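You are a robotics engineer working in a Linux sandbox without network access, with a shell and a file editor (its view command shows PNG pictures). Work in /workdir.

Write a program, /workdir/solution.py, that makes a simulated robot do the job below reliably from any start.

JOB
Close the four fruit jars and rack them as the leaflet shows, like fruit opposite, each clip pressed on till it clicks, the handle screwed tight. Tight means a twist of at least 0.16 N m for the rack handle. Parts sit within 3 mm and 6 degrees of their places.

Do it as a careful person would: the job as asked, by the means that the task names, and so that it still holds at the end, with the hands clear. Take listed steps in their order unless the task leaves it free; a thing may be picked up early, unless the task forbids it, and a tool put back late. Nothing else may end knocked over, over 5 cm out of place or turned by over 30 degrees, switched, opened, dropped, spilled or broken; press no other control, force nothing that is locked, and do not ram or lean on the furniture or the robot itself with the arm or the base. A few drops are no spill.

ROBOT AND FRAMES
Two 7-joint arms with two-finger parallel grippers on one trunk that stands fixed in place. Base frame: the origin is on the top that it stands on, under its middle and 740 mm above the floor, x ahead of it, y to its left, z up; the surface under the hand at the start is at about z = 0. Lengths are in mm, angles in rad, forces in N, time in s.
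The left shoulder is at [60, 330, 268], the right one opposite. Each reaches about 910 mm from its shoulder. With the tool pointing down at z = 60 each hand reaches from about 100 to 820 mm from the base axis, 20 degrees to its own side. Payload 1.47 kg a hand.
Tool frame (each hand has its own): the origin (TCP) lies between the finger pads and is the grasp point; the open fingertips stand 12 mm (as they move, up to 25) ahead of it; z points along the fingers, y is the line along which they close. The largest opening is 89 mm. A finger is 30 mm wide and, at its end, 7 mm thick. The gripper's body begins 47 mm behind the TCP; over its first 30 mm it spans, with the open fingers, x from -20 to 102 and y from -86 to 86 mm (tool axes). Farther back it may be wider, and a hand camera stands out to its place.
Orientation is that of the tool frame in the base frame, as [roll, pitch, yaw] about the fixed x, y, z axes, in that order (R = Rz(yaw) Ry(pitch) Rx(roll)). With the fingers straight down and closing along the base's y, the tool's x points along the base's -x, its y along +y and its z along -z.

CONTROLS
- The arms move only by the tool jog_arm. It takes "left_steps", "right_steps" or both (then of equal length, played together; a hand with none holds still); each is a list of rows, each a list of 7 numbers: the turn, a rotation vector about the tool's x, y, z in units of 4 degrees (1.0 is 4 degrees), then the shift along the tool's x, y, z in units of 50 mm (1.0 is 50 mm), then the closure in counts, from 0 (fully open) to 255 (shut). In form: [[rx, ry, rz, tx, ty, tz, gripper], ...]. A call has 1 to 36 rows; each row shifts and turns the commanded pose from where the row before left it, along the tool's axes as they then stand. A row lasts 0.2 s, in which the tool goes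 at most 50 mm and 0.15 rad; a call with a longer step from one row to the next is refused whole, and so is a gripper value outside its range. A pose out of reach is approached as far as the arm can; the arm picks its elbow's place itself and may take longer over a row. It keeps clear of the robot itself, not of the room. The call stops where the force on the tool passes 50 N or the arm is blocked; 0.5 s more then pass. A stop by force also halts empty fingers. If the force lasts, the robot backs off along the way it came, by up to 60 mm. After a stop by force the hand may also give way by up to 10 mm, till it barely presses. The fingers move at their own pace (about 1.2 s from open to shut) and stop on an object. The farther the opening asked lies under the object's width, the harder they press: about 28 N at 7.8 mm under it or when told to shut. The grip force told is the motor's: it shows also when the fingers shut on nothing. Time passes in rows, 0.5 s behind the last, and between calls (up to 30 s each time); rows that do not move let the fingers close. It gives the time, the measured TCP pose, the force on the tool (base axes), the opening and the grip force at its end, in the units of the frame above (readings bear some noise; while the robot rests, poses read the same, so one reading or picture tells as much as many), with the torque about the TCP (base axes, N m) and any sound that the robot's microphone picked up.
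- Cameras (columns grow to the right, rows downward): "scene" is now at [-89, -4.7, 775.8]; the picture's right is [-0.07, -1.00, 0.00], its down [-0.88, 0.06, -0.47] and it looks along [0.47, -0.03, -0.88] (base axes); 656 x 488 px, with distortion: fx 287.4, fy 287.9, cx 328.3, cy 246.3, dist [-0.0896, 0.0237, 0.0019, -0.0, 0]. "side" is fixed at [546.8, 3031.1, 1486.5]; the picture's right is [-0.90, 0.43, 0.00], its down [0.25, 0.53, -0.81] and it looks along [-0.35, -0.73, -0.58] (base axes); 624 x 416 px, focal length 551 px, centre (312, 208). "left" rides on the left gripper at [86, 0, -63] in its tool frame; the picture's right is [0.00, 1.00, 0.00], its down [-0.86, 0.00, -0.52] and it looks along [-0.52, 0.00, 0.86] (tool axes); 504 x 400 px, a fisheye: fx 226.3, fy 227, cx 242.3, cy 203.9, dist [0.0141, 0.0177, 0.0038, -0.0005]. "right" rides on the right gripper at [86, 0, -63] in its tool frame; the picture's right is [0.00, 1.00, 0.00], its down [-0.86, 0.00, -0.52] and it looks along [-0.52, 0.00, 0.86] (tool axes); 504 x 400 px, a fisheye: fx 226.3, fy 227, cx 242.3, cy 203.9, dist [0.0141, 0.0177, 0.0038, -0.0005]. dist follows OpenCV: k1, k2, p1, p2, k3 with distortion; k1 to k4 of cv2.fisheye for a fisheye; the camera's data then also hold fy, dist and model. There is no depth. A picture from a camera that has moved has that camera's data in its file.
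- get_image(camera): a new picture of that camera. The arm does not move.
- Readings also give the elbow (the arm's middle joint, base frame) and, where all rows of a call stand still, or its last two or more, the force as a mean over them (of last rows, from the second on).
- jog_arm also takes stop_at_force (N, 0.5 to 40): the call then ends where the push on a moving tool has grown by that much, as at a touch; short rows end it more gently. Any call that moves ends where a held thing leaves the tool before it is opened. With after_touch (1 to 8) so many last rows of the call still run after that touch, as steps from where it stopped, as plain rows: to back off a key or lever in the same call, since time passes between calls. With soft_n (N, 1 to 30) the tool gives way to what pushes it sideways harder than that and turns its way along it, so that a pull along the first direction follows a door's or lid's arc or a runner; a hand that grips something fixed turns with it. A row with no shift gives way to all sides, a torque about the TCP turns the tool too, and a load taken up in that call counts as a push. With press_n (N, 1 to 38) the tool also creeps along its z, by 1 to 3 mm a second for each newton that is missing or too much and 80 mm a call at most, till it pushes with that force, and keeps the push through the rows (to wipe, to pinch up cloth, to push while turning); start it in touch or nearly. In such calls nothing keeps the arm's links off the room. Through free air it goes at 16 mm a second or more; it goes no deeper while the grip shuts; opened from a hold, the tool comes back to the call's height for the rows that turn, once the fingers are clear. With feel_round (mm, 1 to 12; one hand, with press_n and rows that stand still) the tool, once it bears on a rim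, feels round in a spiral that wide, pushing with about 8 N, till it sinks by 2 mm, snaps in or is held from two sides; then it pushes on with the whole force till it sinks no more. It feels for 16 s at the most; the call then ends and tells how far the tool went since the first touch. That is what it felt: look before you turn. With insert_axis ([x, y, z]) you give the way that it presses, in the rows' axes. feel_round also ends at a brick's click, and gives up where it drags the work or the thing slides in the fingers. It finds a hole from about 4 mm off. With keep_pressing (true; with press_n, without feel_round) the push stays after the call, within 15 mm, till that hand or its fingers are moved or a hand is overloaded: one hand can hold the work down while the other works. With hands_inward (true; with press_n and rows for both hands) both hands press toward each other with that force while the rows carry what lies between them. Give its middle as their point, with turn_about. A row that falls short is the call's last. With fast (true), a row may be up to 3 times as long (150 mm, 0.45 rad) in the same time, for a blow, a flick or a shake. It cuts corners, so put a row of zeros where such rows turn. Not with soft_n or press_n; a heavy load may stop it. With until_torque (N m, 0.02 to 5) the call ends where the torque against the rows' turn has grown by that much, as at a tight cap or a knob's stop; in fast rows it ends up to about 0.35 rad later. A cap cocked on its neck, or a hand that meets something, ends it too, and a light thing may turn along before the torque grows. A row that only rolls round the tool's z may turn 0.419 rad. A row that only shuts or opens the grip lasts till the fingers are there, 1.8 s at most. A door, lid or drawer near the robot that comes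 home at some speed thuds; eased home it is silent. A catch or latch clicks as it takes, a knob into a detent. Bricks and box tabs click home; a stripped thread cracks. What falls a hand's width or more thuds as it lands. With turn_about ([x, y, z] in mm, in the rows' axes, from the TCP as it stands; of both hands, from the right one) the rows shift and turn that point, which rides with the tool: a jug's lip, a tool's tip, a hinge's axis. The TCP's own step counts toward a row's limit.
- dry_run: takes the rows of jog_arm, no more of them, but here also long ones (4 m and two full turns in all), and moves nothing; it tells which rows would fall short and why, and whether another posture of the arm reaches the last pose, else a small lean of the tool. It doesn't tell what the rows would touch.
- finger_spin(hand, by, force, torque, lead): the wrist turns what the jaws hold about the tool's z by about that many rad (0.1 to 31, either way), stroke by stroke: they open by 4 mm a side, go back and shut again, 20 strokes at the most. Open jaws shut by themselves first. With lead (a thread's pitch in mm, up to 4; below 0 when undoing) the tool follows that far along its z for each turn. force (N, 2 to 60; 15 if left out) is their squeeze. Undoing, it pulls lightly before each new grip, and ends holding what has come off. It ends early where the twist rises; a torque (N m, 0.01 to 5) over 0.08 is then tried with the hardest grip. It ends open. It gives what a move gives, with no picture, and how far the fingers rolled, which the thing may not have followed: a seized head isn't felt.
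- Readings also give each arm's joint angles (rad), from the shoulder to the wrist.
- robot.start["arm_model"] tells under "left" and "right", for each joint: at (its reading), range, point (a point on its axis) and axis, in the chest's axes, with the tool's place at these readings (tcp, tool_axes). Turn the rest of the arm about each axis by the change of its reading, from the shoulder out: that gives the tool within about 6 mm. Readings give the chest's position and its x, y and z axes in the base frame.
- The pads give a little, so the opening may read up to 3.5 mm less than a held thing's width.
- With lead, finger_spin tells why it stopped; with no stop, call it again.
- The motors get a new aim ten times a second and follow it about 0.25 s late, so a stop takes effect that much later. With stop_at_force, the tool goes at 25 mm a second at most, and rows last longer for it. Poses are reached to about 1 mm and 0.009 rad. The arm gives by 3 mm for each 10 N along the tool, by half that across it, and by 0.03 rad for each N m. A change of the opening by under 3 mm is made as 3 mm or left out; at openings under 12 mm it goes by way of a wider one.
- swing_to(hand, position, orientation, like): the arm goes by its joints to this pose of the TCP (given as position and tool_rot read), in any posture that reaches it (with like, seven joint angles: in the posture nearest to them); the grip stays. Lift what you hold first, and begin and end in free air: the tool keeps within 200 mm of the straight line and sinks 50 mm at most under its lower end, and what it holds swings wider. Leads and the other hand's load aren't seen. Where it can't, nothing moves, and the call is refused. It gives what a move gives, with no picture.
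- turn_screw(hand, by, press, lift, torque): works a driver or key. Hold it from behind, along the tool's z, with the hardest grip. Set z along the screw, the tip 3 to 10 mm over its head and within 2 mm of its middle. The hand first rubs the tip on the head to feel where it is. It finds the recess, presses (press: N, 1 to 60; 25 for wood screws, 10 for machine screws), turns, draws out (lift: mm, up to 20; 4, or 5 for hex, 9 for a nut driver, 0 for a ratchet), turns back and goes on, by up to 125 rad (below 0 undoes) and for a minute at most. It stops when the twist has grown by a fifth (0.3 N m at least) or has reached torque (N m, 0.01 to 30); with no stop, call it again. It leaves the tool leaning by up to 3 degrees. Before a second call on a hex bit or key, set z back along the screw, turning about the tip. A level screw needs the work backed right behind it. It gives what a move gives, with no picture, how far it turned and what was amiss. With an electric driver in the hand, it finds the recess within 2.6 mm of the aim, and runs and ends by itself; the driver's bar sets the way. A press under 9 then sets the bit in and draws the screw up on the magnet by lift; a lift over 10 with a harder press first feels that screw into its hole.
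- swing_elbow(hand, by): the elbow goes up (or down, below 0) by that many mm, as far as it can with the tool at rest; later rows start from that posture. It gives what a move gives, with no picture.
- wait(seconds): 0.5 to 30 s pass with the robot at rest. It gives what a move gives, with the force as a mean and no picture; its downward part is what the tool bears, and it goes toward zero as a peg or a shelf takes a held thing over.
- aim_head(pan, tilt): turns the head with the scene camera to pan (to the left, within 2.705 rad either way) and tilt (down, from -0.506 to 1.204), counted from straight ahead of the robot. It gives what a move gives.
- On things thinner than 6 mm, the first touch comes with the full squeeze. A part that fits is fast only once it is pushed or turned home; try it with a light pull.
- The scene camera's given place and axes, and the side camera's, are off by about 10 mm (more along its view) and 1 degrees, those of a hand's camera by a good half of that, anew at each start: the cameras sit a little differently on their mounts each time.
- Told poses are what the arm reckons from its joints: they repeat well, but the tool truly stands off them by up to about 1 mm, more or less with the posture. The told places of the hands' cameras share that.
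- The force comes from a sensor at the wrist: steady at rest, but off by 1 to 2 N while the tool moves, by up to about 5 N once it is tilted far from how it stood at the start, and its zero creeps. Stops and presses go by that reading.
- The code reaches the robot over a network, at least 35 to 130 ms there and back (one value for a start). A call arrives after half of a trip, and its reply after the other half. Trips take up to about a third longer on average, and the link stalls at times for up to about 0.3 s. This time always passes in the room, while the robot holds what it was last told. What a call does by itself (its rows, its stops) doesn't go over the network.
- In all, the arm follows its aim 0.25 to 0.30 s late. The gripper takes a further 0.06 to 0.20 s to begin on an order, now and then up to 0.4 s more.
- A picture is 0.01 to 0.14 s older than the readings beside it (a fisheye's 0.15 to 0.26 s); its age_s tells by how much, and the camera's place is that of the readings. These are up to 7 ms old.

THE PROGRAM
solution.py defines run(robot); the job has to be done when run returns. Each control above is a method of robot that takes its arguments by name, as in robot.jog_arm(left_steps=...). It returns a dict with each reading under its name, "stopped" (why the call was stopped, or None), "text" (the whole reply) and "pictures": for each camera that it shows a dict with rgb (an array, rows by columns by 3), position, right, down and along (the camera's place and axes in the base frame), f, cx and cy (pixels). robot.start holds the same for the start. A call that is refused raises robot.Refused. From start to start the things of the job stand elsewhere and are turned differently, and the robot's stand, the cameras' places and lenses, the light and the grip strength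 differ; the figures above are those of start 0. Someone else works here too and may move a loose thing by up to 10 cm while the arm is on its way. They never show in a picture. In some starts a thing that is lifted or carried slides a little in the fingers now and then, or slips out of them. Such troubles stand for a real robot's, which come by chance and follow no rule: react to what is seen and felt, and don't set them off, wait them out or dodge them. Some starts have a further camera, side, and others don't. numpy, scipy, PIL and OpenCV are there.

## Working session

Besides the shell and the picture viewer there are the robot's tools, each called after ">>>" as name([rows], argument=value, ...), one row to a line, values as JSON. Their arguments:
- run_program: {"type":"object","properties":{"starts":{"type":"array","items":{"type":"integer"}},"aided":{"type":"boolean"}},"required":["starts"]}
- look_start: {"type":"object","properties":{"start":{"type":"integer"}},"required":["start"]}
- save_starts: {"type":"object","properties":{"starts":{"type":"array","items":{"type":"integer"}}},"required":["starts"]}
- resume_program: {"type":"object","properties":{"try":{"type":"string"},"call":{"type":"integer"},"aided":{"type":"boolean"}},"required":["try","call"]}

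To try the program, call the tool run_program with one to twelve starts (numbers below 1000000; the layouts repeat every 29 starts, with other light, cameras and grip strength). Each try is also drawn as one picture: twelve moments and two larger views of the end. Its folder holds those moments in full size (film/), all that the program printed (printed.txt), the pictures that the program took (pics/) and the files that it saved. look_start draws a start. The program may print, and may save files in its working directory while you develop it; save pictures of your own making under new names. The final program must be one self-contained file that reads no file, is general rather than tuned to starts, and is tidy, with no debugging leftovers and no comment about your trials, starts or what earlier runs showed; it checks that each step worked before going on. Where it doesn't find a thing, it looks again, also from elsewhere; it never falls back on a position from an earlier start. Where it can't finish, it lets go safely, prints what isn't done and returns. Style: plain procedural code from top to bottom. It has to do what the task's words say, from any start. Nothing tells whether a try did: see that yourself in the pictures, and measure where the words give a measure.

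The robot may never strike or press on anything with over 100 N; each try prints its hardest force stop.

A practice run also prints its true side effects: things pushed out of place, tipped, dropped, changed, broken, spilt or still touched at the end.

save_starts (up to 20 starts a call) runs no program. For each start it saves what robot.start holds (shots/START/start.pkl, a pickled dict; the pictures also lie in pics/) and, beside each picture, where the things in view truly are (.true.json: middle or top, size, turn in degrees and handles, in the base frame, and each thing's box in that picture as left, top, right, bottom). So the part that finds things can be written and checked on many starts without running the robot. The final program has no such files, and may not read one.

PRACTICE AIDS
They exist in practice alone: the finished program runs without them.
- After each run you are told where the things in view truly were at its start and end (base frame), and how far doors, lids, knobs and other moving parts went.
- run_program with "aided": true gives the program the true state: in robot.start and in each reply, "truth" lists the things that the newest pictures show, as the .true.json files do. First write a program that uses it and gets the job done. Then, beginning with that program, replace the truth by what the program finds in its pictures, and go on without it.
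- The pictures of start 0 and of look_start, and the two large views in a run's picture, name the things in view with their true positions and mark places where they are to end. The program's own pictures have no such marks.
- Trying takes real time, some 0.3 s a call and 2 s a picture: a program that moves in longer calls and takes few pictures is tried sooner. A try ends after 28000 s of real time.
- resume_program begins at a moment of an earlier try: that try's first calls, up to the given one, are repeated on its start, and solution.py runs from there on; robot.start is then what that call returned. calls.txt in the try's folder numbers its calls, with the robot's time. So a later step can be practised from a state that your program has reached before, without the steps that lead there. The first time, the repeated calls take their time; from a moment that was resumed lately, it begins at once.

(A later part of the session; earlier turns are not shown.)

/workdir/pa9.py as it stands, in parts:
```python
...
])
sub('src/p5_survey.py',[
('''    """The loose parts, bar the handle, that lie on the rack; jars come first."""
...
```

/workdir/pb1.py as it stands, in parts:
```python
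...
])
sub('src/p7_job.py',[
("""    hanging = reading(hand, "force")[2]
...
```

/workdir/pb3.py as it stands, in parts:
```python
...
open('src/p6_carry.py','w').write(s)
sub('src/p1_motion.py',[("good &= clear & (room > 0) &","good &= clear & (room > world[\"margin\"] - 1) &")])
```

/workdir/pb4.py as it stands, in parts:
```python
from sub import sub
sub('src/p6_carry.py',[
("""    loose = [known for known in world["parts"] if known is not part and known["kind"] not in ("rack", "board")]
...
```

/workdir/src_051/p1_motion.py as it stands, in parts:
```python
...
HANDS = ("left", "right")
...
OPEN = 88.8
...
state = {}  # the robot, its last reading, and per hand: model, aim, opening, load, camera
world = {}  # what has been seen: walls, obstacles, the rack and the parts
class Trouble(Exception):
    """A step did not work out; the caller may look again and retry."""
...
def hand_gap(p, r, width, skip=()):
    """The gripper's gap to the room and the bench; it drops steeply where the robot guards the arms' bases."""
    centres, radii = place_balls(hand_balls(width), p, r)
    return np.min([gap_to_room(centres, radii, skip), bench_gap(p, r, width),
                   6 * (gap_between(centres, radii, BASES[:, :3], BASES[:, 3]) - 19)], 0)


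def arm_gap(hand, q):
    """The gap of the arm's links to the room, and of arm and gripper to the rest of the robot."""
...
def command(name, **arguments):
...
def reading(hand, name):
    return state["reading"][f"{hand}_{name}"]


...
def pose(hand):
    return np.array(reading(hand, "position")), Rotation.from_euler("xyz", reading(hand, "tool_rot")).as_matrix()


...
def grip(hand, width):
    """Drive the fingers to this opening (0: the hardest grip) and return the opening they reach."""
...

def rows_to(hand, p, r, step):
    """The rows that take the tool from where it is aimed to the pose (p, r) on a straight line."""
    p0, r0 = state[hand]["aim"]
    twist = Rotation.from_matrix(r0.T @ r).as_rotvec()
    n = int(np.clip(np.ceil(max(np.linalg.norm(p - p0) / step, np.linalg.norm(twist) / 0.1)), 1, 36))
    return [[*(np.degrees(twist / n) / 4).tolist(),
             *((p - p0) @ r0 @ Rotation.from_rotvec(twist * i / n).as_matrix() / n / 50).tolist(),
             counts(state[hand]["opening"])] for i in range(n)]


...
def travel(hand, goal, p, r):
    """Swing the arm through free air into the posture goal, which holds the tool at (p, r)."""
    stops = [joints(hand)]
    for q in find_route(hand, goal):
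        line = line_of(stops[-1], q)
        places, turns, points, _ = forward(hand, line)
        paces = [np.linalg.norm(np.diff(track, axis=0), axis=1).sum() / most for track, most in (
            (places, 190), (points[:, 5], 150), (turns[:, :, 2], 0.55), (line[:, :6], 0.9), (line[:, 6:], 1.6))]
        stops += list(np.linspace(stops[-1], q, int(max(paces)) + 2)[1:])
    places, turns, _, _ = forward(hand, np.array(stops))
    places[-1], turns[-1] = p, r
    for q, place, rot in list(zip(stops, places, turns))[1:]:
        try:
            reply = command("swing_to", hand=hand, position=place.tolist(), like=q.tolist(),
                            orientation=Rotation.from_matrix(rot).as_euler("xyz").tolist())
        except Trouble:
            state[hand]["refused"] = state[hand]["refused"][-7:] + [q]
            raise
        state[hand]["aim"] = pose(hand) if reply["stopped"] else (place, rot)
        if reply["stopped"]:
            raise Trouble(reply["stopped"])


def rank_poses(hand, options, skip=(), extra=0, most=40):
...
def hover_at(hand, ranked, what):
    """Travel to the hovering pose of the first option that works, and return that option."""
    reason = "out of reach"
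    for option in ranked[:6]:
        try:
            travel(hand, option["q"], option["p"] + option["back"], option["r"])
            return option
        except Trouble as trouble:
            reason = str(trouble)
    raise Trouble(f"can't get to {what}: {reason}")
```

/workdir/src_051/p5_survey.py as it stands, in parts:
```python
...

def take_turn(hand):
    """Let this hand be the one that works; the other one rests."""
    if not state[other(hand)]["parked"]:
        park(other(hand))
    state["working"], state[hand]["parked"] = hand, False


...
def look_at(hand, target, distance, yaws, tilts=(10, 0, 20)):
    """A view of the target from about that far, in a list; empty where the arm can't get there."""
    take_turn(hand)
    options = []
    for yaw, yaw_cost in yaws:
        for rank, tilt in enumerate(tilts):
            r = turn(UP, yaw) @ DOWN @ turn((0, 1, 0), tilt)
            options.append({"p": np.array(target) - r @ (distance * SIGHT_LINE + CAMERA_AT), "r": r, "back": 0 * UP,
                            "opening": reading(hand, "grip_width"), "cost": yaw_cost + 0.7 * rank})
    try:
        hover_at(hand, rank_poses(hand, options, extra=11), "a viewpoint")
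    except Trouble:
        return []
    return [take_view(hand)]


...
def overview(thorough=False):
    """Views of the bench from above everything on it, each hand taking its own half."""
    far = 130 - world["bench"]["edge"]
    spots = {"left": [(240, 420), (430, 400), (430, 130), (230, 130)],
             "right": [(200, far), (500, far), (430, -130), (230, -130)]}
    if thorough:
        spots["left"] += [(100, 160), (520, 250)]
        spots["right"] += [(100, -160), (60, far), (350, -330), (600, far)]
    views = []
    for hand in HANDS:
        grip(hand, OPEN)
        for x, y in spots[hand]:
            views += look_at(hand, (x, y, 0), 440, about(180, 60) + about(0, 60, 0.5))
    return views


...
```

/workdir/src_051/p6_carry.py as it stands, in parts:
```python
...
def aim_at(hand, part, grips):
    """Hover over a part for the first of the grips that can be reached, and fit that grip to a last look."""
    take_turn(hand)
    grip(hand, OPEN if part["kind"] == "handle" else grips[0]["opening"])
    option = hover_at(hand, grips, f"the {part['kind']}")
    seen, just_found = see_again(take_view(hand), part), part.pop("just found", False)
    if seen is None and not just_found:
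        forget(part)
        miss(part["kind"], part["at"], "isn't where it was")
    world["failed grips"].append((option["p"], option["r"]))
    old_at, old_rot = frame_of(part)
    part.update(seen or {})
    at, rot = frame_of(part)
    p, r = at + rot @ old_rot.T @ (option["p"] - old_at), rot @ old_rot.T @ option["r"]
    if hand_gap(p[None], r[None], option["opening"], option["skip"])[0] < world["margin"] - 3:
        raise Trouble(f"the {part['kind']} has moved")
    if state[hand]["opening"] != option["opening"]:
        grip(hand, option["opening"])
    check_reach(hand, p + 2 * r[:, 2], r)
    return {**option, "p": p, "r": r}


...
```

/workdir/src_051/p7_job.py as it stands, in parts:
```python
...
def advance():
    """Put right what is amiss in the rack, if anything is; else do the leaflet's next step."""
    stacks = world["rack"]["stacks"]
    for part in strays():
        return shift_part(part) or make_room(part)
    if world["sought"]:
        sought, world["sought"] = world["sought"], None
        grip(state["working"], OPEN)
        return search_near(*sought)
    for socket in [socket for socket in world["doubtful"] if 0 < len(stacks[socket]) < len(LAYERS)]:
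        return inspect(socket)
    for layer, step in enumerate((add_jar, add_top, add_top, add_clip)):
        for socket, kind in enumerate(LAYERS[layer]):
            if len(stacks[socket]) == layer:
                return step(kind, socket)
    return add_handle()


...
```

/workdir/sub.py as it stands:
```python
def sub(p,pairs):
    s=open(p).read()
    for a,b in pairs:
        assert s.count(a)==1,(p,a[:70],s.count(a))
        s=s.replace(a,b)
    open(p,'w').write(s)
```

```bash
cd /workdir && cat t101.py; cat dev.py; cat log.py
```

```text
exec(open('dev.py').read())
d='051_start233'; L=load_ck(d,18); world.update(L['world']); 
c=pickle.loads(L['ck'][18]); world.update(c['world']); clear_clutter([])
for c in L['calls']:
    r=c['reading']
    if 'left_position' in r and 1088<r['time']<1122:
        P,R=tool_of(r,'right'); q=np.array(r['right_joint angles'])
        cen,rad,_,_=arm_balls('right',q)
        g=[gap_to_room(cen[:,k:k+1],rad[k:k+1])[0] for k in range(2,len(rad))]
        print(r['time'],c['name'][:5],brief(P),brief(R[:,2]),brief(R[:,0]),brief(q),'F',r['right_force'],'w',r['right_grip_width'],'gap',brief(arm_gap('right',q[None])[0]),brief(min(g)),np.argmin(g)+2,(r.get('stopped') or '')[:20], c['args'] and brief(c['args']['like']))
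print(brief(world['bench']))
# offline harness: exec(open('dev.py').read())
import glob,pickle,json,time,os,sys
for _f in sorted(glob.glob('/workdir/src/p*.py')): exec(compile(open(_f).read(),_f,'exec'))
def begin_off(st):
    state.clear(); world.clear(); state.update(robot=None,reading=st)
    for h in HANDS:
        state[h]=dict(arm=load_arm(st,h),load=None,opening=88.8,mount=np.zeros(6),refused=[],parked=True,rest=joints(h)); state[h]['aim']=pose(h)
def truth(s):
    T={}
    for f in glob.glob(f'/workdir/shots/{s%29}/pics/*.true.json'):
        for t in json.load(open(f))['things']: T[(t['name'],tuple(t['centre']))]=t
    return list(T.values())
def start_of(s): return pickle.load(open(f'/workdir/shots/{s}/start.pkl','rb'))
def grid(ims,cols,out='/workdir/v/a.png'):
    ims=[np.dstack([i]*3) if i.ndim==2 else i for i in ims]
    h=max(i.shape[0] for i in ims)+2; w=max(i.shape[1] for i in ims)+2
    M=np.zeros((-(-len(ims)//cols)*h,cols*w,3),np.uint8)
    for k,i in enumerate(ims): M[k//cols*h:k//cols*h+i.shape[0],k%cols*w:k%cols*w+i.shape[1]]=i
    cv2.imwrite(out,M)
def u8(a,lo=0,hi=1): return np.nan_to_num(np.clip((a-lo)/(hi-lo),0,1)*255).astype(np.uint8)
def label(im,t):
    im=np.ascontiguousarray(im); cv2.putText(im,str(t),(3,13),0,0.45,(0,0,0),3); cv2.putText(im,str(t),(3,13),0,0.45,(0,255,255),1); return im
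def top(a): return np.ascontiguousarray(a[::-1,::-1])
def load_log(d): return pickle.load(open(f'/workdir/runs/{d}/log.pkl','rb'))
def load_run(d,final=True,only=None):
    L=load_log(d); st=L['start']
    if 'arm_model' not in st: st={**st,'arm_model':start_of(0)['arm_model']}
    begin_off(st); V=[]
    for h in HANDS:
        if 'arms' in L: state[h]['arm']=L['arms'][h]
        if L.get('wood',{}).get(h) is not None: state[h]['wood']=L['wood'][h]
    for n,e in enumerate(L['log']):
        if only and not only(n,e): continue
        state['reading']=e['reading']
        for h in HANDS: state[h]['mount']=L['mounts'][h] if final else e['mount']
        v=make_view(e['hand'],e['picture']); v.update(n=n,**{k:e.get(k) for k in('tag','reading','truth','load','parts','call')}); V.append(v)
    world.update(L['world']); world.setdefault('margin',1.0); fixup(); return V
def at_view(v):
    state['reading']=v['reading']; state[v['hand']]['load']=v['load']; state['working']=v['hand']
    if v['parts']:
        import copy; world['parts']=copy.deepcopy(v['parts']); world['rack']=world['parts'][0]; fixup()
NAMES={'cherry':'cherry jar','plum':'yellow plum jar','lid':'glass lid','ring':'rubber ring','clip':'spring clip','rack':'preserving rack'}
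def nearest(T,kind,p): 
    return min((t for t in T if t['name']==NAMES[kind]),key=lambda t:np.linalg.norm(np.array(t['centre'])-p))
def tool_of(rd,h): return np.array(rd[h+'_position']),Rotation.from_euler('xyz',rd[h+'_tool_rot']).as_matrix()
def rgbf(v):
    im=v['rgb'][:,:,::-1].astype(np.float32); im[np.isnan(v['colour'][...,0])]=np.nan; return im
def over(v,curves,cen,half=50,sc=4,gain=1.3,img=None):
    u=np.round(project(v,np.array(cen,float))).astype(int); x0,y0=u-half
    M=np.float32([[sc,0,-x0*sc+sc/2-.5],[0,sc,-y0*sc+sc/2-.5]])
    src=v['rgb'][:,:,::-1].copy() if img is None else np.dstack([img]*3)
    im=cv2.warpAffine(src,M,(int(2*half*sc),int(2*half*sc)),flags=cv2.INTER_CUBIC)
    im=np.clip(im*float(gain),0,255).astype(np.uint8)
    cols=[(0,255,255),(255,255,0),(255,0,255),(0,255,0),(0,0,255),(255,100,0)]
    for k,C in enumerate(curves):
        for q in project(v,np.array(C,float)).reshape(-1,2)@M[:,:2].T+M[:,2]: cv2.circle(im,tuple(np.round(q*4).astype(int)),4,cols[k%6],-1,cv2.LINE_AA,2)
    return im
def brief(x):
    if isinstance(x,dict): return '{'+' '.join(f"{brief(v)}" if k in('kind','at') else f"{k}={brief(v)}" for k,v in x.items() if k not in('balls','rot','r','q','back'))+'}'
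    if isinstance(x,(bool,np.bool_,str)) or x is None: return str(x)
    if isinstance(x,(float,np.floating)): return f'{x:.2f}' if abs(x)<2 else f'{x:.1f}'
    if isinstance(x,(list,tuple,np.ndarray)): return '['+' '.join(brief(v) for v in x)+']'
    return str(x)
def load_ck(d,k):
    L=load_log(d); c=pickle.loads(L['ck'][k]); state.clear(); world.clear(); state.update(c['state']); world.update(c['world']); fixup()
    state['reading']=[x['reading'] for x in L['calls'] if x['reading'].get('time')==c['time'] and 'left_position' in x['reading']][-1]; clear_clutter([]); [(state[h].setdefault('refused',[]),state[h].setdefault('parked',h!=state['working'])) for h in HANDS]; world.setdefault('doubtful',set()); world.setdefault('sought',None); world.setdefault('hidden',None); world.setdefault('margin',1.0); return L

def fixup():
    for p in world['parts']:
        if p['kind']=='clip': p.setdefault('way','standing' if p['standing'] else 'lying')
        if p['kind']=='handle' and 'axis' not in p: p['axis']=unit(np.cross(UP,p['stem'])) if not p['standing'] else heading(p.get('yaw',0))


# ================= dev only
import pickle as _pk, time as _tm, inspect as _in, os as _os, copy as _cp
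_LOG=[]; _CALLS=[]; _CK=[]; _REF=[]
def _tag(): return '/'.join([f.function for f in _in.stack()[2:14] if f.function not in('w','run','<module>','persist','assemble','advance','_run_code','run_path','_run_module_code','_run_module_as_main')][::-1])
_mk=make_view
def make_view(hand,picture):
    v=_mk(hand,picture); v['n']=len(_LOG)
    _LOG.append(dict(hand=hand,picture=picture,reading={k:x for k,x in state['reading'].items() if k not in('pictures','text','truth')},mount=state[hand]['mount'].copy(),
        tag=_tag(),truth=state.get('truth'),load=_cp.deepcopy(state[hand]['load']),parts=_cp.deepcopy(world.get('parts')),call=len(_CALLS)))
    return v
_cmd=command
def command(name,**a):
    try: r=_cmd(name,**a)
    except Trouble as e:
        _REF.append(dict(name=name,args=a,tag=_tag(),reading={k:x for k,x in state['reading'].items() if k not in('pictures','text','truth')},text=str(e))); raise
    if name=='swing_to' and np.abs(joints(a['hand'])-a['like']).max()>0.1: print('   ~',r.get('time'),a['hand'],np.round(a['like'],2).tolist(),np.round(joints(a['hand']),2).tolist(),file=_OUT)
    if 'truth' in r: state['truth']=r['truth']
    h=state['working']
    _CALLS.append(dict(name=name,args=a if name=="swing_to" else None,text=r["text"] if "out of reach" in r["text"] else None,tag=_tag(),hand=h,reading={k:x for k,x in r.items() if k not in('pictures','text','truth')},truth=r.get('truth'),load=_cp.deepcopy(state[h]['load']) if h else None))
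    if r.get('heard') or (r.get('stopped') and 'changed by as much' not in r['stopped']): print('   !',r.get('time'),_CALLS[-1]['tag'],r.get('heard'),(r.get('stopped') or '')[:110],file=_OUT)
    return r
def _b(x): return str(x).replace("'",'').replace('kind: ','').replace('at: ','').replace(',','').replace('score: ','s').replace('standing: ','')
def _r(x):
    if isinstance(x,dict): return {k:_r(v) for k,v in x.items() if k in('kind','at','yaw','way','score','cost','tilt','top','gap','opening','size')}
    if isinstance(x,np.ndarray): return np.round(x,1).tolist()
    if isinstance(x,(float,np.floating)): return round(float(x),2)
    if isinstance(x,(list,tuple)): return [_r(v) for v in x[:3]]
    return x
def _wrap(name,text):
    f=globals()[name]
    def w(*a,**k):
        t=_tm.process_time()
        try: out=f(*a,**k)
        except (Trouble,Missing) as e: print(f"{state['reading']['time']:.0f}",name,'TROUBLE',e,file=_OUT); raise
        print(f"{state['reading']['time']:.0f} v{len(_LOG)}",name,_b(text(a,out)),f'[{_tm.process_time()-t:.1f}s]',file=_OUT,flush=True); return out
    globals()[name]=w
_OUT=open('trace.txt','w')
_wrap('see_again',lambda a,o:(_r(a[1]),'->',_r(o)))
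_wrap('plan_pick',lambda a,o:(a[0]['kind'],a[2],o and (o[0],_r(o[1][0]),'tilt',round(np.degrees(np.arccos(-o[1][0]['r'][2,2]))))))
_wrap('see_rack',lambda a,o:(o,_r(world['rack'])))
_wrap('touch_down',lambda a,o:(_r(a[1]),'high',_r(o)))
_wrap('fit_board',lambda a,o:_r(o))
_wrap('lies_on_jar',lambda a,o:(a[1],o,_r(fit_round(a[0],a[1],a[2],6)['at']-a[2])))
_wrap('inspect',lambda a,o:(a[0],world['rack']['stacks'][a[0]]))
_wrap('search_near',lambda a,o:(_r(a[1]),[_r(p) for p in parts_of(a[0])]))
_wrap('make_room',lambda a,o:_r(a[0]))
_wrap('spin',lambda a,o:(_r(a[1]),o,'Mz',reading(a[0],'moment')[2],'z',_r(pose(a[0])[0][2]),'F',reading(a[0],'force')))
_wrap('pick',lambda a,o:(_r(state[a[0]]['load']),reading(a[0],'grip_width')))
_wrap('calibrate',lambda a,o:(a[0],len(o),np.round(state[a[0]]['mount'],3).tolist(),_r(world['rack'])))
_wrap('take_stock',lambda a,o:[_r(p) for p in world['parts']])
_wrap('note_clips',lambda a,o:[_r(p) for p in parts_of('clip')])
_wrap('press_home',lambda a,o:(max(c['reading'][a[0]+'_force'][2] for c in _CALLS[-3:]),_r(pose(a[0])[0])))
_wrap('screw_down',lambda a,o:(_r(o),reading(a[0],'moment')))
_INJ=INJECTED; _DONE=set(); _ct=carry_to; _RND=np.random.default_rng(_os.getpid())
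def carry_to(hand,places,what,*a):
    n=_ct(hand,places,what,*a); L=state[hand]['load']; k='jar' if L['kind'] in JARS else L['kind']
    key=(k,sum(len(s) for s in world['rack']['stacks']))
    if what=='the rack' and k in _INJ and key not in _DONE and _RND.random()<_INJ[k]:
        _DONE.add(key); print(f"{state['reading']['time']:.0f} v{len(_LOG)} INJECT",key,_r(places[n][0]),file=_OUT)
        shift(hand,np.array([*_RND.normal(0,2,2),0])); grip(hand,min(OPEN,L['size']+10)); command('wait',seconds=1); lose_load(hand)
    return n
_pi=pick; _N2={}
def pick(hand,part,grips):
    _pi(hand,part,grips); L=state[hand]['load']; k=('jar' if L['kind'] in JARS else L['kind'])+'2'
    if k in _INJ and _N2.get(k,0)<_INJ[k][1] and _RND.random()<_INJ[k][0]:
        _N2[k]=_N2.get(k,0)+1; p,r=state[hand]['aim']
        try: glide(hand,p+UP*_RND.uniform(0,110),r@turn(unit(_RND.normal(0,1,3)),_RND.uniform(0,20)))
        except Trouble: pass
        print(f"{state['reading']['time']:.0f} v{len(_LOG)} INJECT",(k,_N2[k]),_r(pose(hand)[0]),file=_OUT)
        grip(hand,min(OPEN,L['size']+10)); command('wait',seconds=1); lose_load(hand)
_ps=persist
def persist(step,*a):
    _CK.append(_pk.dumps(dict(time=state['reading']['time'],step=(step.__name__,a),state={k:({j:y for j,y in x.items() if j!='rays'} if k in HANDS else x) for k,x in state.items() if k not in('robot','reading','truth')},world={k:x for k,x in world.items() if k!='clutter'})))
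    print(f"== ck{len(_CK)-1} {state['reading']['time']}",step.__name__,[len(x) for x in world['rack']['stacks']],file=_OUT,flush=True)
    def traced(*b):
        try: return step(*b)
        except (Trouble,Missing) as e: print(f"{state['reading']['time']:.0f} RETRY",e,file=_OUT,flush=True); raise
        except Exception:
            import traceback; print('RETRY CRASH',traceback.format_exc()[-900:],file=_OUT,flush=True); raise
    return _ps(traced)
_run=run
def run(robot):
    t=_tm.time()
    try:
        if robot.start['time']>1:
            d,k,_=min((l.split() for l in open('/workdir/resume.txt')),key=lambda l:abs(float(l[2])-robot.start['time'])); c=_pk.loads(_pk.load(open(f'/workdir/runs/{d}/log.pkl','rb'))['ck'][int(k)])
            state.update(c['state'],robot=robot,reading=robot.start); world.update(c['world']); [p.setdefault('way','standing' if p['standing'] else 'lying') for p in parts_of('clip')]; clear_clutter([]); [(state[h].setdefault('refused',[]),state[h].setdefault('parked',h!=state['working'])) for h in HANDS]; world.setdefault('doubtful',set()); world.setdefault('sought',None); world.setdefault('hidden',None); world.setdefault('margin',1.0); finish() if 'finish' in globals() else (assemble(),persist(stand_down))
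        else: _run(robot)
    finally:
        print('real',round(_tm.time()-t),'cpu',round(_tm.process_time()),file=_OUT,flush=True)
        _pk.dump(dict(start={k:x for k,x in robot.start.items() if k!='pictures'},log=_LOG,calls=_CALLS,refused=_REF,ck=_CK,mounts={h:state[h]['mount'] for h in HANDS},arms={h:state[h]['arm'] for h in HANDS},wood={h:state[h].get('wood') for h in HANDS},world=world),open('log.pkl','wb'))
```

```bash
cd /workdir && python t101.py; grep -n "^1[01][0-9][0-9] \|!" runs/051_start233/trace.txt | sed -n 1,60p | cut -c1-260
```

```text
1088.4 swing [226.3 -357.9 269.5] [-0.09 0.11 -0.99] [0.73 0.69 0.02] [-0.29 -1.04 -0.00 2.7 0.08 1.64 -1.05] F [0.7, 0.2, 0.4] w 88.8 gap 30.1 38.1 13  [-0.32 -1.04 0.01 2.7 0.09 1.64 -1.07]
1090.8 swing [210.0 -343.3 247.3] [-0.09 0.15 -0.98] [-0.50 0.85 0.17] [-0.30 -1.13 0.01 2.8 0.12 1.65 -2.4] F [0.6, 0.2, 0.7] w 88.8 gap 11.7 40.0 2  [-0.29 -1.13 0.00 2.8 0.12 1.65 -2.4]
1098.8 jog_a [210.1 -343.3 247.5] [-0.09 0.15 -0.98] [-0.49 0.85 0.17] [-0.30 -1.13 0.01 2.8 0.12 1.65 -2.4] F [0.5, 0.3, 0.5] w 88.8 gap 11.8 40.0 2  None
1100.9 swing [264.1 -380.7 187.5] [-0.06 0.07 -1.00] [0.69 0.72 0.01] [-0.59 -0.91 0.26 2.8 0.25 1.30 -1.33] F [0.6, 0.1, 0.5] w 88.8 gap 32.0 40.0 2  [-0.59 -0.91 0.25 2.8 0.25 1.30 -1.33]
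1102.6 swing [279.3 -410.5 146.1] [-0.05 0.04 -1.00] [1.00 0.05 -0.05] [-0.79 -0.78 0.43 2.9 0.35 1.10 -0.71] F [0.1, 1.4, 0.5] w 88.8 gap 26.2 34.2 16 stopped (right hand) [-0.88 -0.69 0.50 2.9 0.38 0.96 -0.26]
1104.0 swing [279.8 -416.9 134.5] [-0.06 -0.02 -1.00] [0.96 -0.29 -0.05] [-0.84 -0.79 0.53 2.9 0.38 1.04 -0.37] F [0.8, 0.5, 0.6] w 88.8 gap 32.0 40.0 2 stopped (right hand) [-0.88 -0.77 0.50 2.9 0.40 1.02 -0.28]
1105.0 swing [289.3 -424.2 129.1] [-0.07 -0.07 -1.00] [0.90 -0.43 -0.03] [-0.86 -0.74 0.58 2.9 0.35 0.98 -0.18] F [14.7, 30.3, 9.9] w 88.0 gap 32.0 40.0 2  [-0.89 -0.70 0.50 2.9 0.38 0.98 -0.27]
1107.1 jog_a [281.6 -429.8 121.5] [-0.05 0.02 -1.00] [0.89 -0.44 -0.05] [-0.88 -0.70 0.50 2.9 0.38 0.97 -0.26] F [0.5, 0.1, 0.4] w 21.6 gap 12.4 20.4 16  None
1108.1 jog_a [281.6 -429.8 121.5] [-0.05 0.02 -1.00] [0.89 -0.44 -0.05] [-0.88 -0.70 0.50 2.9 0.38 0.97 -0.26] F [0.4, 0.2, 0.5] w 21.6 gap 12.5 20.5 16  None
1111.9 jog_a [277.3 -428.4 43.2] [-0.05 0.02 -1.00] [0.89 -0.44 -0.05] [-0.89 -0.40 0.59 3.0 0.41 0.58 -0.24] F [0.6, 0.1, 0.6] w 21.6 gap 13.8 21.8 16  None
1112.8 jog_a [278.5 -427.3 44.6] [-0.05 0.02 -1.00] [0.89 -0.44 -0.05] [-0.89 -0.41 0.59 3.0 0.42 0.58 -0.24] F [0.7, -0.1, 0.6] w 21.6 gap 14.9 22.9 16  None
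1113.6 jog_a [277.2 -428.4 44.3] [-0.05 0.02 -1.00] [0.89 -0.44 -0.05] [-0.89 -0.41 0.58 3.0 0.41 0.58 -0.24] F [0.6, 0.1, 0.4] w 21.6 gap 13.9 21.9 16  None
1115.1 jog_a [277.6 -428.4 37.5] [-0.05 0.02 -1.00] [0.89 -0.44 -0.05] [-0.90 -0.37 0.59 3.0 0.41 0.54 -0.24] F [0.6, 0.1, 0.5] w 21.6 gap 13.9 21.9 16  None
1116.8 jog_a [279.4 -429.1 41.4] [-0.05 0.02 -1.00] [0.89 -0.44 -0.05] [-0.89 -0.38 0.59 3.0 0.41 0.56 -0.24] F [0.4, 0.0, 6.2] w 0.0 gap 13.6 21.6 16 stopped in row 1 (ri None
1118.5 jog_a [279.3 -429.0 41.4] [-0.05 0.02 -1.00] [0.89 -0.44 -0.05] [-0.89 -0.38 0.59 3.0 0.41 0.56 -0.24] F [0.4, 0.1, 0.5] w 21.9 gap 13.2 21.2 16  None
1120.6 jog_a [280.6 -429.3 119.8] [-0.05 0.02 -1.00] [0.89 -0.44 -0.05] [-0.85 -0.69 0.47 2.9 0.36 0.96 -0.24] F [0.6, 0.3, 0.5] w 21.9 gap 12.7 20.7 16  None
{side=[0.00 -1.00 0.00] edge=484.0 ahead=[1.00 0.00 0.00] foot=498.0 leaflets=[[-252.0 174.0] [273.0 709.0]]}
109:   ! 700.6 traced/add_clip/press_home/shift/glide snap 
122:   ! 786.0 traced/add_clip/press_home/shift/glide snap 
144:   ! 959.6 traced/add_clip/press_home/shift/glide snap 
152:1001 v75 plan_pick (clip True (right {size: 14.8 opening: 28 cost: 1.44} tilt 0)) [0.1s]
153:1008 v76 see_again ({clip [280.0 140.2 0.0] yaw: -90.03 way: standing} -> {clip [279.6 136.7 0.0] yaw: -89.83 way: standing s0.42}) [0.0s]
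154:1019 v76 pick ({clip size: 14.8 opening: 28 [0.0 0.0 54.0]} 14.9) [0.4s]
157:1024 v77 see_rack (True {rack [360.7 -36.6 0.0] yaw: 7.71}) [0.3s]
158:1034 v77 touch_down ([410.4 -75.7 59.4] high 1.06) [0.0s]
159:   ! 1043.2 traced/add_clip/press_home/shift/glide snap 
160:1044 v77 press_home (27.4 [410.8 -75.5 113.2]) [0.1s]
162:1048 v77 plan_pick (handle True (right {size: 10 opening: 22 cost: 6.99} tilt 30)) [1.4s]
163:1054 v78 see_again ({handle [306.0 -447.4 10.8] s0.82} -> {handle [306.0 -447.4 10.8] s0.82}) [0.0s]
164:1067 pick TROUBLE the handle has slipped out of the fingers
165:1067 RETRY the handle has slipped out of the fingers
166:1091 v81 search_near ([214.5 -349.9 65.2] [{handle [304.7 -441.2 13.8] s0.84}]) [1.6s]
167:1091 v81 plan_pick (handle True (right {size: 10 opening: 22 cost: 7.59} tilt 3)) [6.4s]
169:   ! 1102.6 traced/add_handle/start_handle/fetch/pick/pick/aim_at/hover_at/travel None stopped (right hand): the force on the tool passed its limit at 50 N (the readings are from after the stop); t
170:   ! 1104.0 traced/add_handle/start_handle/fetch/pick/pick/aim_at/hover_at/travel None stopped (right hand): the force on the tool passed its limit at 50 N (the readings are from after the stop); t
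171:1105 v82 see_again ({handle [304.7 -441.2 13.8] s0.84} -> {handle [304.7 -441.2 13.8] s0.84}) [0.0s]
172:   ! 1116.8 traced/add_handle/start_handle/fetch/pick/pick/grip None stopped in row 1 (right hand): the force on the tool passed its limit at 50 N (the readings are from after the
173:1118 pick TROUBLE the handle isn't between the fingers
174:1118 RETRY the handle isn't between the fingers
176:1146 v85 search_near ([304.7 -441.2 13.8] [{handle [305.6 -442.8 11.2] s0.86}]) [2.0s]
177:1146 v85 plan_pick (handle True (right {size: 10 opening: 22 cost: 10.72} tilt 18)) [3.5s]
178:1156 v86 see_again ({handle [305.6 -442.8 11.2] s0.86} -> {handle [305.6 -442.8 11.2] s0.86}) [0.0s]
179:1168 v86 pick ({handle size: 10 opening: 22 [-33.6 0.3 31.0]} 10.0) [0.3s]
181:1187 v86 touch_down ([360.0 160.0 0.0] high -0.56) [0.1s]
182:1193 v86 plan_pick (handle True (right {size: 18.4 opening: 44 cost: 1.1} tilt 0)) [0.1s]
206:   ! 1439.4 traced/add_handle/screw_down/spin None stopped in row 14 (right hand): the torque grew by the amount asked; the commanded pose is now the measured on
```

```bash
cd /workdir && cat src/p3_room.py | sed -n 1,110p
```

```text
# ---------------------------------------------------------------- the room

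def find_edge(views, outward, offsets, stretch):
    """The straight line where the wood ends, going outward: its normal, its offset and its clearness."""
    offsets, found = np.arange(*offsets, 3.0), []
    for angle in np.arange(-6, 6.1, 1.0):
        normal = heading(outward + angle)
        points = offsets[:, None, None] * normal + np.arange(*stretch, 8.0)[:, None] * np.cross(UP, normal)
        steps = []
        for view in views:
            colour = sample(view, points)
            wood = colour[..., 2] + 0.2 * np.minimum(colour[..., 0], 0.1)
            steps.append(np.clip(wood[:-4] - wood[4:], -0.1, 0.2) * (colour[:-4, :, 2] > -0.15))
        steps = np.concatenate(steps, 1)
        score = ndimage.gaussian_filter1d(np.nansum(steps, 1) / (np.isfinite(steps).sum(1) + 25), 1)
        found.append((normal, offsets[score.argmax() + 2], score.max()))
    return max(found, key=lambda edge: edge[2])


def find_leaflets(views, normal, foot, start):
    """The stretches along the line of their feet, from start on, that the leaflets take up."""
    along = np.arange(start, 1000, 5.0)
    points = (foot + np.arange(6, 16, 3))[:, None, None] * normal + along[:, None] * np.cross(UP, normal)
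    _, red, yellow = np.concatenate([sample(view, points) for view in views]).transpose(2, 0, 1)
    paper = np.where(np.isnan(yellow), np.nan, yellow < np.minimum(red + 0.06, -0.17))
    paper = np.where(np.isfinite(paper).any(0), mean_seen(paper, 0, 1e-3), 1)
    labels, count = ndimage.label(ndimage.binary_closing(paper > 0.5, np.ones(8)))
    spans = [along[labels == k + 1] for k in range(count)]
    return [(span[0] - 3, span[-1] + 3) for span in spans if len(span) > 36]


def map_room(views):
    """Put the walls and the leaflets, which lean back on their stands, into the world."""
    side, edge, clear = find_edge(views, -90, (400, 950), (0, 700))
    if clear < 0.04:
        side, edge = heading(-90), 60 - min(pose("right")[0][1], -400)
    ahead, foot, clear = find_edge(views, 0, (420, 680), (-edge + 200, 500))
    world["solids"] = [np.array([[*-side, -edge - WALL_GAP]]), np.array([[*-ahead, -foot - STAND_DEPTH]])]
    world["bench"] = {"side": side, "edge": edge, "ahead": ahead, "foot": foot, "leaflets": []}
    left = np.cross(UP, ahead)
    face = UP * np.sin(LEAFLET_LEAN) - ahead * np.cos(LEAFLET_LEAN)
    for low, high in find_leaflets(views, ahead, foot, -edge) if clear > 0.04 else []:
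        world["bench"]["leaflets"].append((low, high))
        world["solids"].append(np.array([[*face, face @ ahead * (foot - 2)], [*left, high], [*-left, -low],
                                         [*UP, LEAFLET_TOP]]))


def on_bench(points, margin=0.0):
    """Whether these points lie over the open part of the bench, by that margin."""
    bench = world["bench"]
    depth, along = points @ bench["ahead"], points @ np.cross(UP, bench["ahead"])
    inside = (points @ bench["side"] < bench["edge"] - margin) & (depth < bench["foot"] + STAND_DEPTH - margin)
    inside &= points[..., 0] > -60 + margin
    for low, high in bench["leaflets"]:
        inside &= (depth < bench["foot"] - margin) | (along < low - margin) | (along > high + margin)
    return inside


def blank_leaflets(view):
    """Blank out the leaflets in a view, for their drawings look like the parts; the handle may lean on one."""
    eye, axes = camera_pose(view)
    rays = state[view["hand"]]["rays"][::2, ::2] @ axes.T.astype(np.float32)
    back = world["solids"][1] * -1
    for planes in world["solids"][2:]:
        planes = np.concatenate([planes, back, [(*-UP, 0)]])
        speed = rays @ planes[:, :3].T
        when = (planes[:, 3] - planes[:, :3] @ eye) / (speed + 1e-9)
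        inside = np.where(speed < 0, when, 0).max(-1) < np.where(speed > 0, when, 1e9).min(-1)
        inside = np.kron(inside, np.ones((2, 2), bool))[:view["rgb"].shape[0], :view["rgb"].shape[1]]
        view["colour"][inside & ~near_blue(view)] = np.nan
    return view


def mosaic(views, image_of, grid):
    """The mean of a feature over the views, at the points of a grid."""
    return mean_seen(np.array([sample(view, grid, image_of(view)) for view in views]), 0, 1e-3)


def peaks(score, grid, least, spacing):
    """The grid points at which the score peaks, with their scores, highest first."""
    size = int(spacing / (grid[1, 0, 0] - grid[0, 0, 0])) * 2 + 1
    found = np.argwhere((score == ndimage.maximum_filter(score, size)) & (score > least))
    return sorted(((grid[i, j], float(score[i, j])) for i, j in found), key=lambda peak: -peak[1])


def disc_mean(image, step, inner, outer):
    """For each cell of an image, the mean over a ring with these radii about it."""
    reach = np.arange(-(outer // step), outer // step + 1) * step
    radius = np.hypot(*np.meshgrid(reach, reach))
    kernel = ((radius >= inner) & (radius <= outer)).astype(np.float32)
    return cv2.filter2D(image.astype(np.float32), -1, kernel / kernel.sum(), borderType=cv2.BORDER_CONSTANT)


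# ---------------------------------------------------------------- the rack

def greyness(view):
    red, yellow = view["colour"][..., 1], view["colour"][..., 2]
    return np.minimum(ramp(yellow, -0.05, -0.25), np.minimum(ramp(red, 0.05, -0.05), ramp(red, -0.36, -0.28)))


def hole_darkness(view):
    light = view["colour"][..., 0]
    filled = np.nan_to_num(light, nan=-3)
    around = cv2.morphologyEx(cv2.GaussianBlur(filled, (0, 0), 1), cv2.MORPH_CLOSE, np.ones((15, 15)))
    return 1 - np.exp(np.minimum(light - around, 0))


def spot_rack(views):
```

```bash
cd /workdir && python - <<'E'
from sub import sub
sub('src/p1_motion.py',[
('''def rows_to(hand, p, r, step):''','''def set_fingers(hand, width):
    """Bring the fingers to this opening, unless they hold something."""
    if not state[hand]["load"] and state[hand]["opening"] != width:
        grip(hand, width)


def open_up(hand):
    """Open the fingers as wide as there is room for."""
    p, r = pose(hand)
    roomy = [width for width in (OPEN, 70, 50) if hand_gap(p[None], r[None], width)[0] > 0]
    set_fingers(hand, max([state[hand]["opening"], 22, *roomy]))


def rows_to(hand, p, r, step):'''),
('''        try:
            reply = command("swing_to", hand=hand, position=place.tolist(), like=q.tolist(),
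                            orientation=Rotation.from_matrix(rot).as_euler("xyz").tolist())
        except Trouble:
            state[hand]["refused"] = state[hand]["refused"][-7:] + [q]
            raise
        state[hand]["aim"] = pose(hand) if reply["stopped"] else (place, rot)
        if reply["stopped"]:
            raise Trouble(reply["stopped"])
''','''        try:
            reply = command("swing_to", hand=hand, position=place.tolist(), like=q.tolist(),
                            orientation=Rotation.from_matrix(rot).as_euler("xyz").tolist())
            state[hand]["aim"] = pose(hand) if reply["stopped"] else (place, rot)
            if reply["stopped"]:
                raise Trouble(reply["stopped"])
        except Trouble:
            state[hand]["refused"] = state[hand]["refused"][-7:] + [q]
            raise
'''),
('''    """Travel to the hovering pose of the first option that works, and return that option."""
    reason = "out of reach"
    for option in ranked[:6]:
        try:
            travel(hand, option["q"], option["p"] + option["back"], option["r"])
            return option
        except Trouble as trouble:
            reason = str(trouble)
''','''    """Travel to the hovering pose of the first option that works, take up its opening, and return that option."""
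    reason = "out of reach"
    for option in ranked[:6]:
        if arm_gap(hand, option["q"][None])[0] < world["margin"] - 3:
            continue
        try:
            set_fingers(hand, min(option["opening"], state[hand]["opening"]))
            travel(hand, option["q"], option["p"] + option["back"], option["r"])
            set_fingers(hand, option["opening"])
            return option
        except Trouble as trouble:
            reason = str(trouble)
''')])
sub('src/p5_survey.py',[
('''    options = []
    for yaw, yaw_cost in yaws:''','''    options, opening = [], reading(hand, "grip_width") if state[hand]["load"] else OPEN
    for yaw, yaw_cost in yaws:'''),
('''"opening": reading(hand, "grip_width"), "cost": yaw_cost''','''"opening": opening, "cost": yaw_cost'''),
('''    for hand in HANDS:
        grip(hand, OPEN)
''','''    for hand in HANDS:
''')])
sub('src/p6_carry.py',[
('''    grip(hand, OPEN if part["kind"] == "handle" else grips[0]["opening"])
    option = hover_at(hand, grips, f"the {part['kind']}")
''','''    option = hover_at(hand, grips, f"the {part['kind']}")
    if part["kind"] == "handle":
        open_up(hand)
'''),
('''    if state[hand]["opening"] != option["opening"]:
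        grip(hand, option["opening"])
''','''    set_fingers(hand, option["opening"])
''')])
sub('src/p7_job.py',[
('''    take_turn(hand)
    grip(hand, 80)
''','''    take_turn(hand)
'''),
('''        grip(hand, OPEN)
        below''','''        open_up(hand)
        below'''),
('''        grip(state["working"], OPEN)
''','')])
E
grep -n "grip(" src/*.py | grep -v "def \|check_grip\|room_to_grip"; cat t98.py; cat t99.py; grep -n "clip" runs/051_start243/trace.txt | tail -32 | cut -c1-230
```

```text
src/p1_motion.py:336:        grip(hand, width)
src/p6_carry.py:438:    if abs(grip(hand, 0) - option["size"]) > 3.5:
src/p6_carry.py:439:        grip(hand, option["opening"])
src/p6_carry.py:510:    grip(hand, opening)
src/p6_carry.py:537:        grip(hand, load["size"] + 5)
src/p7_job.py:67:            grip(hand, 56)
src/p7_job.py:170:        grip(hand, 86)
src/p7_job.py:176:        if abs(grip(hand, 0) - 18.4) > 3.5:
exec(open('dev.py').read())
import re
from multiprocessing import Pool
def one(d):
    tr=open(f'runs/{d}/trace.txt').read(); out=[]
    L=load_log(d)
    for m in re.finditer(r"^(\d+) v(\d+) search_near \(\[([^\]]*)\] \[(.*)\]\)",tr,re.M):
        pre=tr[:m.start()].splitlines()[-8:]
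        if not any('clip has slipped' in l for l in pre): continue
        v=int(m[2]); place=np.array([float(x) for x in m[3].split()])
        V=load_run(d,only=lambda n,e:v-3<=n<v and 'search_near' in e['tag'])
        if not V: continue
        at_view(V[0]); V=[blank_leaflets(x) for x in V]
        starts=spot_strokes(V,CLIP_EDGES['upturned'],bench_grid((place[0]-190,place[0]+190),(place[1]-190,place[1]+190),1.5,0),range(0,180,6))
        F=[fit_clip(V,s,w,3.1) for s in starts[:10] for w in('upturned',)]
        known=[np.array([float(x) for x in k.split()]) for k in re.findall(r'clip \[([^\]]*)\]',m[4])]
        F=[f for f in F if all(apart(f['at'],k)>30 for k in known)]
        F.sort(key=lambda f:-f['score'])
        if F and F[0]['score']>0.26: out.append((d,v,F[0]))
    return out
if __name__=='__main__':
    ds=[f.split('/')[1] for f in sorted(glob.glob('runs/04[01]_*/log.pkl'))]
    with Pool(2) as P: R=sum(P.map(one,ds,1),[])
    pickle.dump(R,open('upt.pkl','wb'))
    ims=[]
    for d,v,f in R:
        print(d,v,brief(f))
        V=load_run(d,only=lambda n,e:v-3<=n<v and 'search_near' in e['tag'])
        for w in best_views(V,f['at'],2): ims.append(label(over(w,[[f['at']]],f['at']+15*UP,45,2),f'{d[9:]} v{w["n"]}'))
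    grid(ims,8)
exec(open('dev.py').read())
def model(deg,q=4):
    th=np.radians(deg); f=lambda x,z:(6.7+(x-6.7)*np.cos(th)+z*np.sin(th),-(x-6.7)*np.sin(th)+z*np.cos(th))
    out=[]
    def add(a,b):
        a,b=np.array(a,float),np.array(b,float); n=max(int(abs(a[2]-b[2])/q+.5),1)
        for i in range(n):
            p,r=a+(b-a)*i/n,a+(b-a)*(i+1)/n
            out.extend(strokes([p[:2],r[:2]],int(round((p[2]+r[2])/2/q)*q) if deg else a[2],False))
    for s in(1,-1):
        for y in(8,-8):
            for (x0,z0),(x1,z1) in(((0,13),(6.7,13)),((7,13),(29.5,13))):
                a,b=f(s*x0,z0),f(s*x1,z1); add((a[0],y,a[1]),(b[0],y,b[1]))
        for x,z in((6.7,13),(32,41.5)):
            a=f(s*x,z); add((a[0],8,a[1]),(a[0],-8,a[1]))
    return out
R=pickle.load(open('upt.pkl','rb'))
cases=[(d,range(v-3,v),f['at'],f['yaw']) for d,v,f in R if f['score']>.315]
cases+=[('051_start243',range(78,113),np.array([517,0,0.]),-25),('048_start181',range(84,87),np.array([255,-16,6.]),20),('048_start184',range(95,108),np.array([167,-297,0.]),34)]
for deg in(0,10,20,30): CLIP_EDGES[f'u{deg}']=model(deg)
for d,rg,at,yaw in cases:
    V=load_run(d,only=lambda n,e:n in rg and 'look_at' in e['tag']); out=[]
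    for deg in(0,10,20,30):
        F=[fit_clip(V,(*(at-deg/3*heading(y))[:2],y),f'u{deg}',12 if at[0]!=517 else 18,at[2]) for y in(yaw,yaw+180)]
        f=max(F,key=lambda f:f['score']); out.append(f"{deg}:{f['score']:.2f}{brief(f['at'][:2])}{f['yaw']:.0f}")
    print(d,*out)
214:1675 v170 note_clips [] [9.9s]
219:1725 v179 note_clips [] [6.1s]
220:1765 v188 note_clips [] [24.6s]
223:1832 v197 note_clips [{clip [358.8 383.5 16.0] yaw: 0.1 way: upturned s0.33}] [25.3s]
224:1832 v197 plan_pick (clip False (left {size: 64.4 opening: 76 cost: 4.57 yaw: 180.1} tilt 30)) [1.0s]
225:1865 v198 see_again ({clip [358.8 383.5 16.0] yaw: 0.1 way: upturned s0.33} -> {clip [368.6 385.3 16.0] yaw: -1.1 way: upturned s0.25}) [0.1s]
226:1877 pick TROUBLE the clip isn't between the fingers
227:1877 RETRY the clip isn't between the fingers
229:1898 v201 note_clips [] [9.9s]
232:1949 v210 note_clips [] [6.1s]
235:1987 v219 note_clips [] [24.3s]
238:2057 v228 note_clips [{clip [369.9 383.5 16.0] yaw: 1.01 way: upturned s0.34}] [24.2s]
239:2057 v228 plan_pick (clip False (left {size: 64.4 opening: 76 cost: 10.84 yaw: 181.01} tilt 60)) [0.8s]
240:2089 v229 see_again ({clip [369.9 383.5 16.0] yaw: 1.01 way: upturned s0.34} -> {clip [369.2 385.0 16.0] yaw: -0.79 way: upturned s0.23}) [0.0s]
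241:2102 pick TROUBLE the clip isn't between the fingers
242:2102 RETRY the clip isn't between the fingers
244:2128 v232 note_clips [] [9.8s]
249:2180 v241 note_clips [] [5.8s]
250:2218 v250 note_clips [] [22.7s]
253:2284 v259 note_clips [{clip [369.9 383.9 16.0] yaw: 1.68 way: upturned s0.33}] [25.1s]
254:2284 v259 plan_pick (clip False None) [0.0s]
255:2284 v259 plan_pick (clip False None) [0.0s]
256:2284 make_room TROUBLE no hand can take the clip
257:2284 RETRY no hand can take the clip
258:2284 v259 plan_pick (clip False None) [0.0s]
259:2284 v259 plan_pick (clip False None) [0.0s]
260:2284 make_room TROUBLE no hand can take the clip
261:2284 RETRY no hand can take the clip
262:2284 v259 plan_pick (clip False (left {size: 64.4 opening: 76 cost: 10.7 yaw: 181.68} tilt 30)) [1.4s]
263:2318 v260 see_again ({clip [369.9 383.9 16.0] yaw: 1.68 way: upturned s0.33} -> {clip [365.4 385.5 16.0] yaw: -0.6 way: upturned s0.22}) [0.0s]
264:2330 pick TROUBLE the clip isn't between the fingers
265:2330 RETRY the clip isn't between the fingers
```

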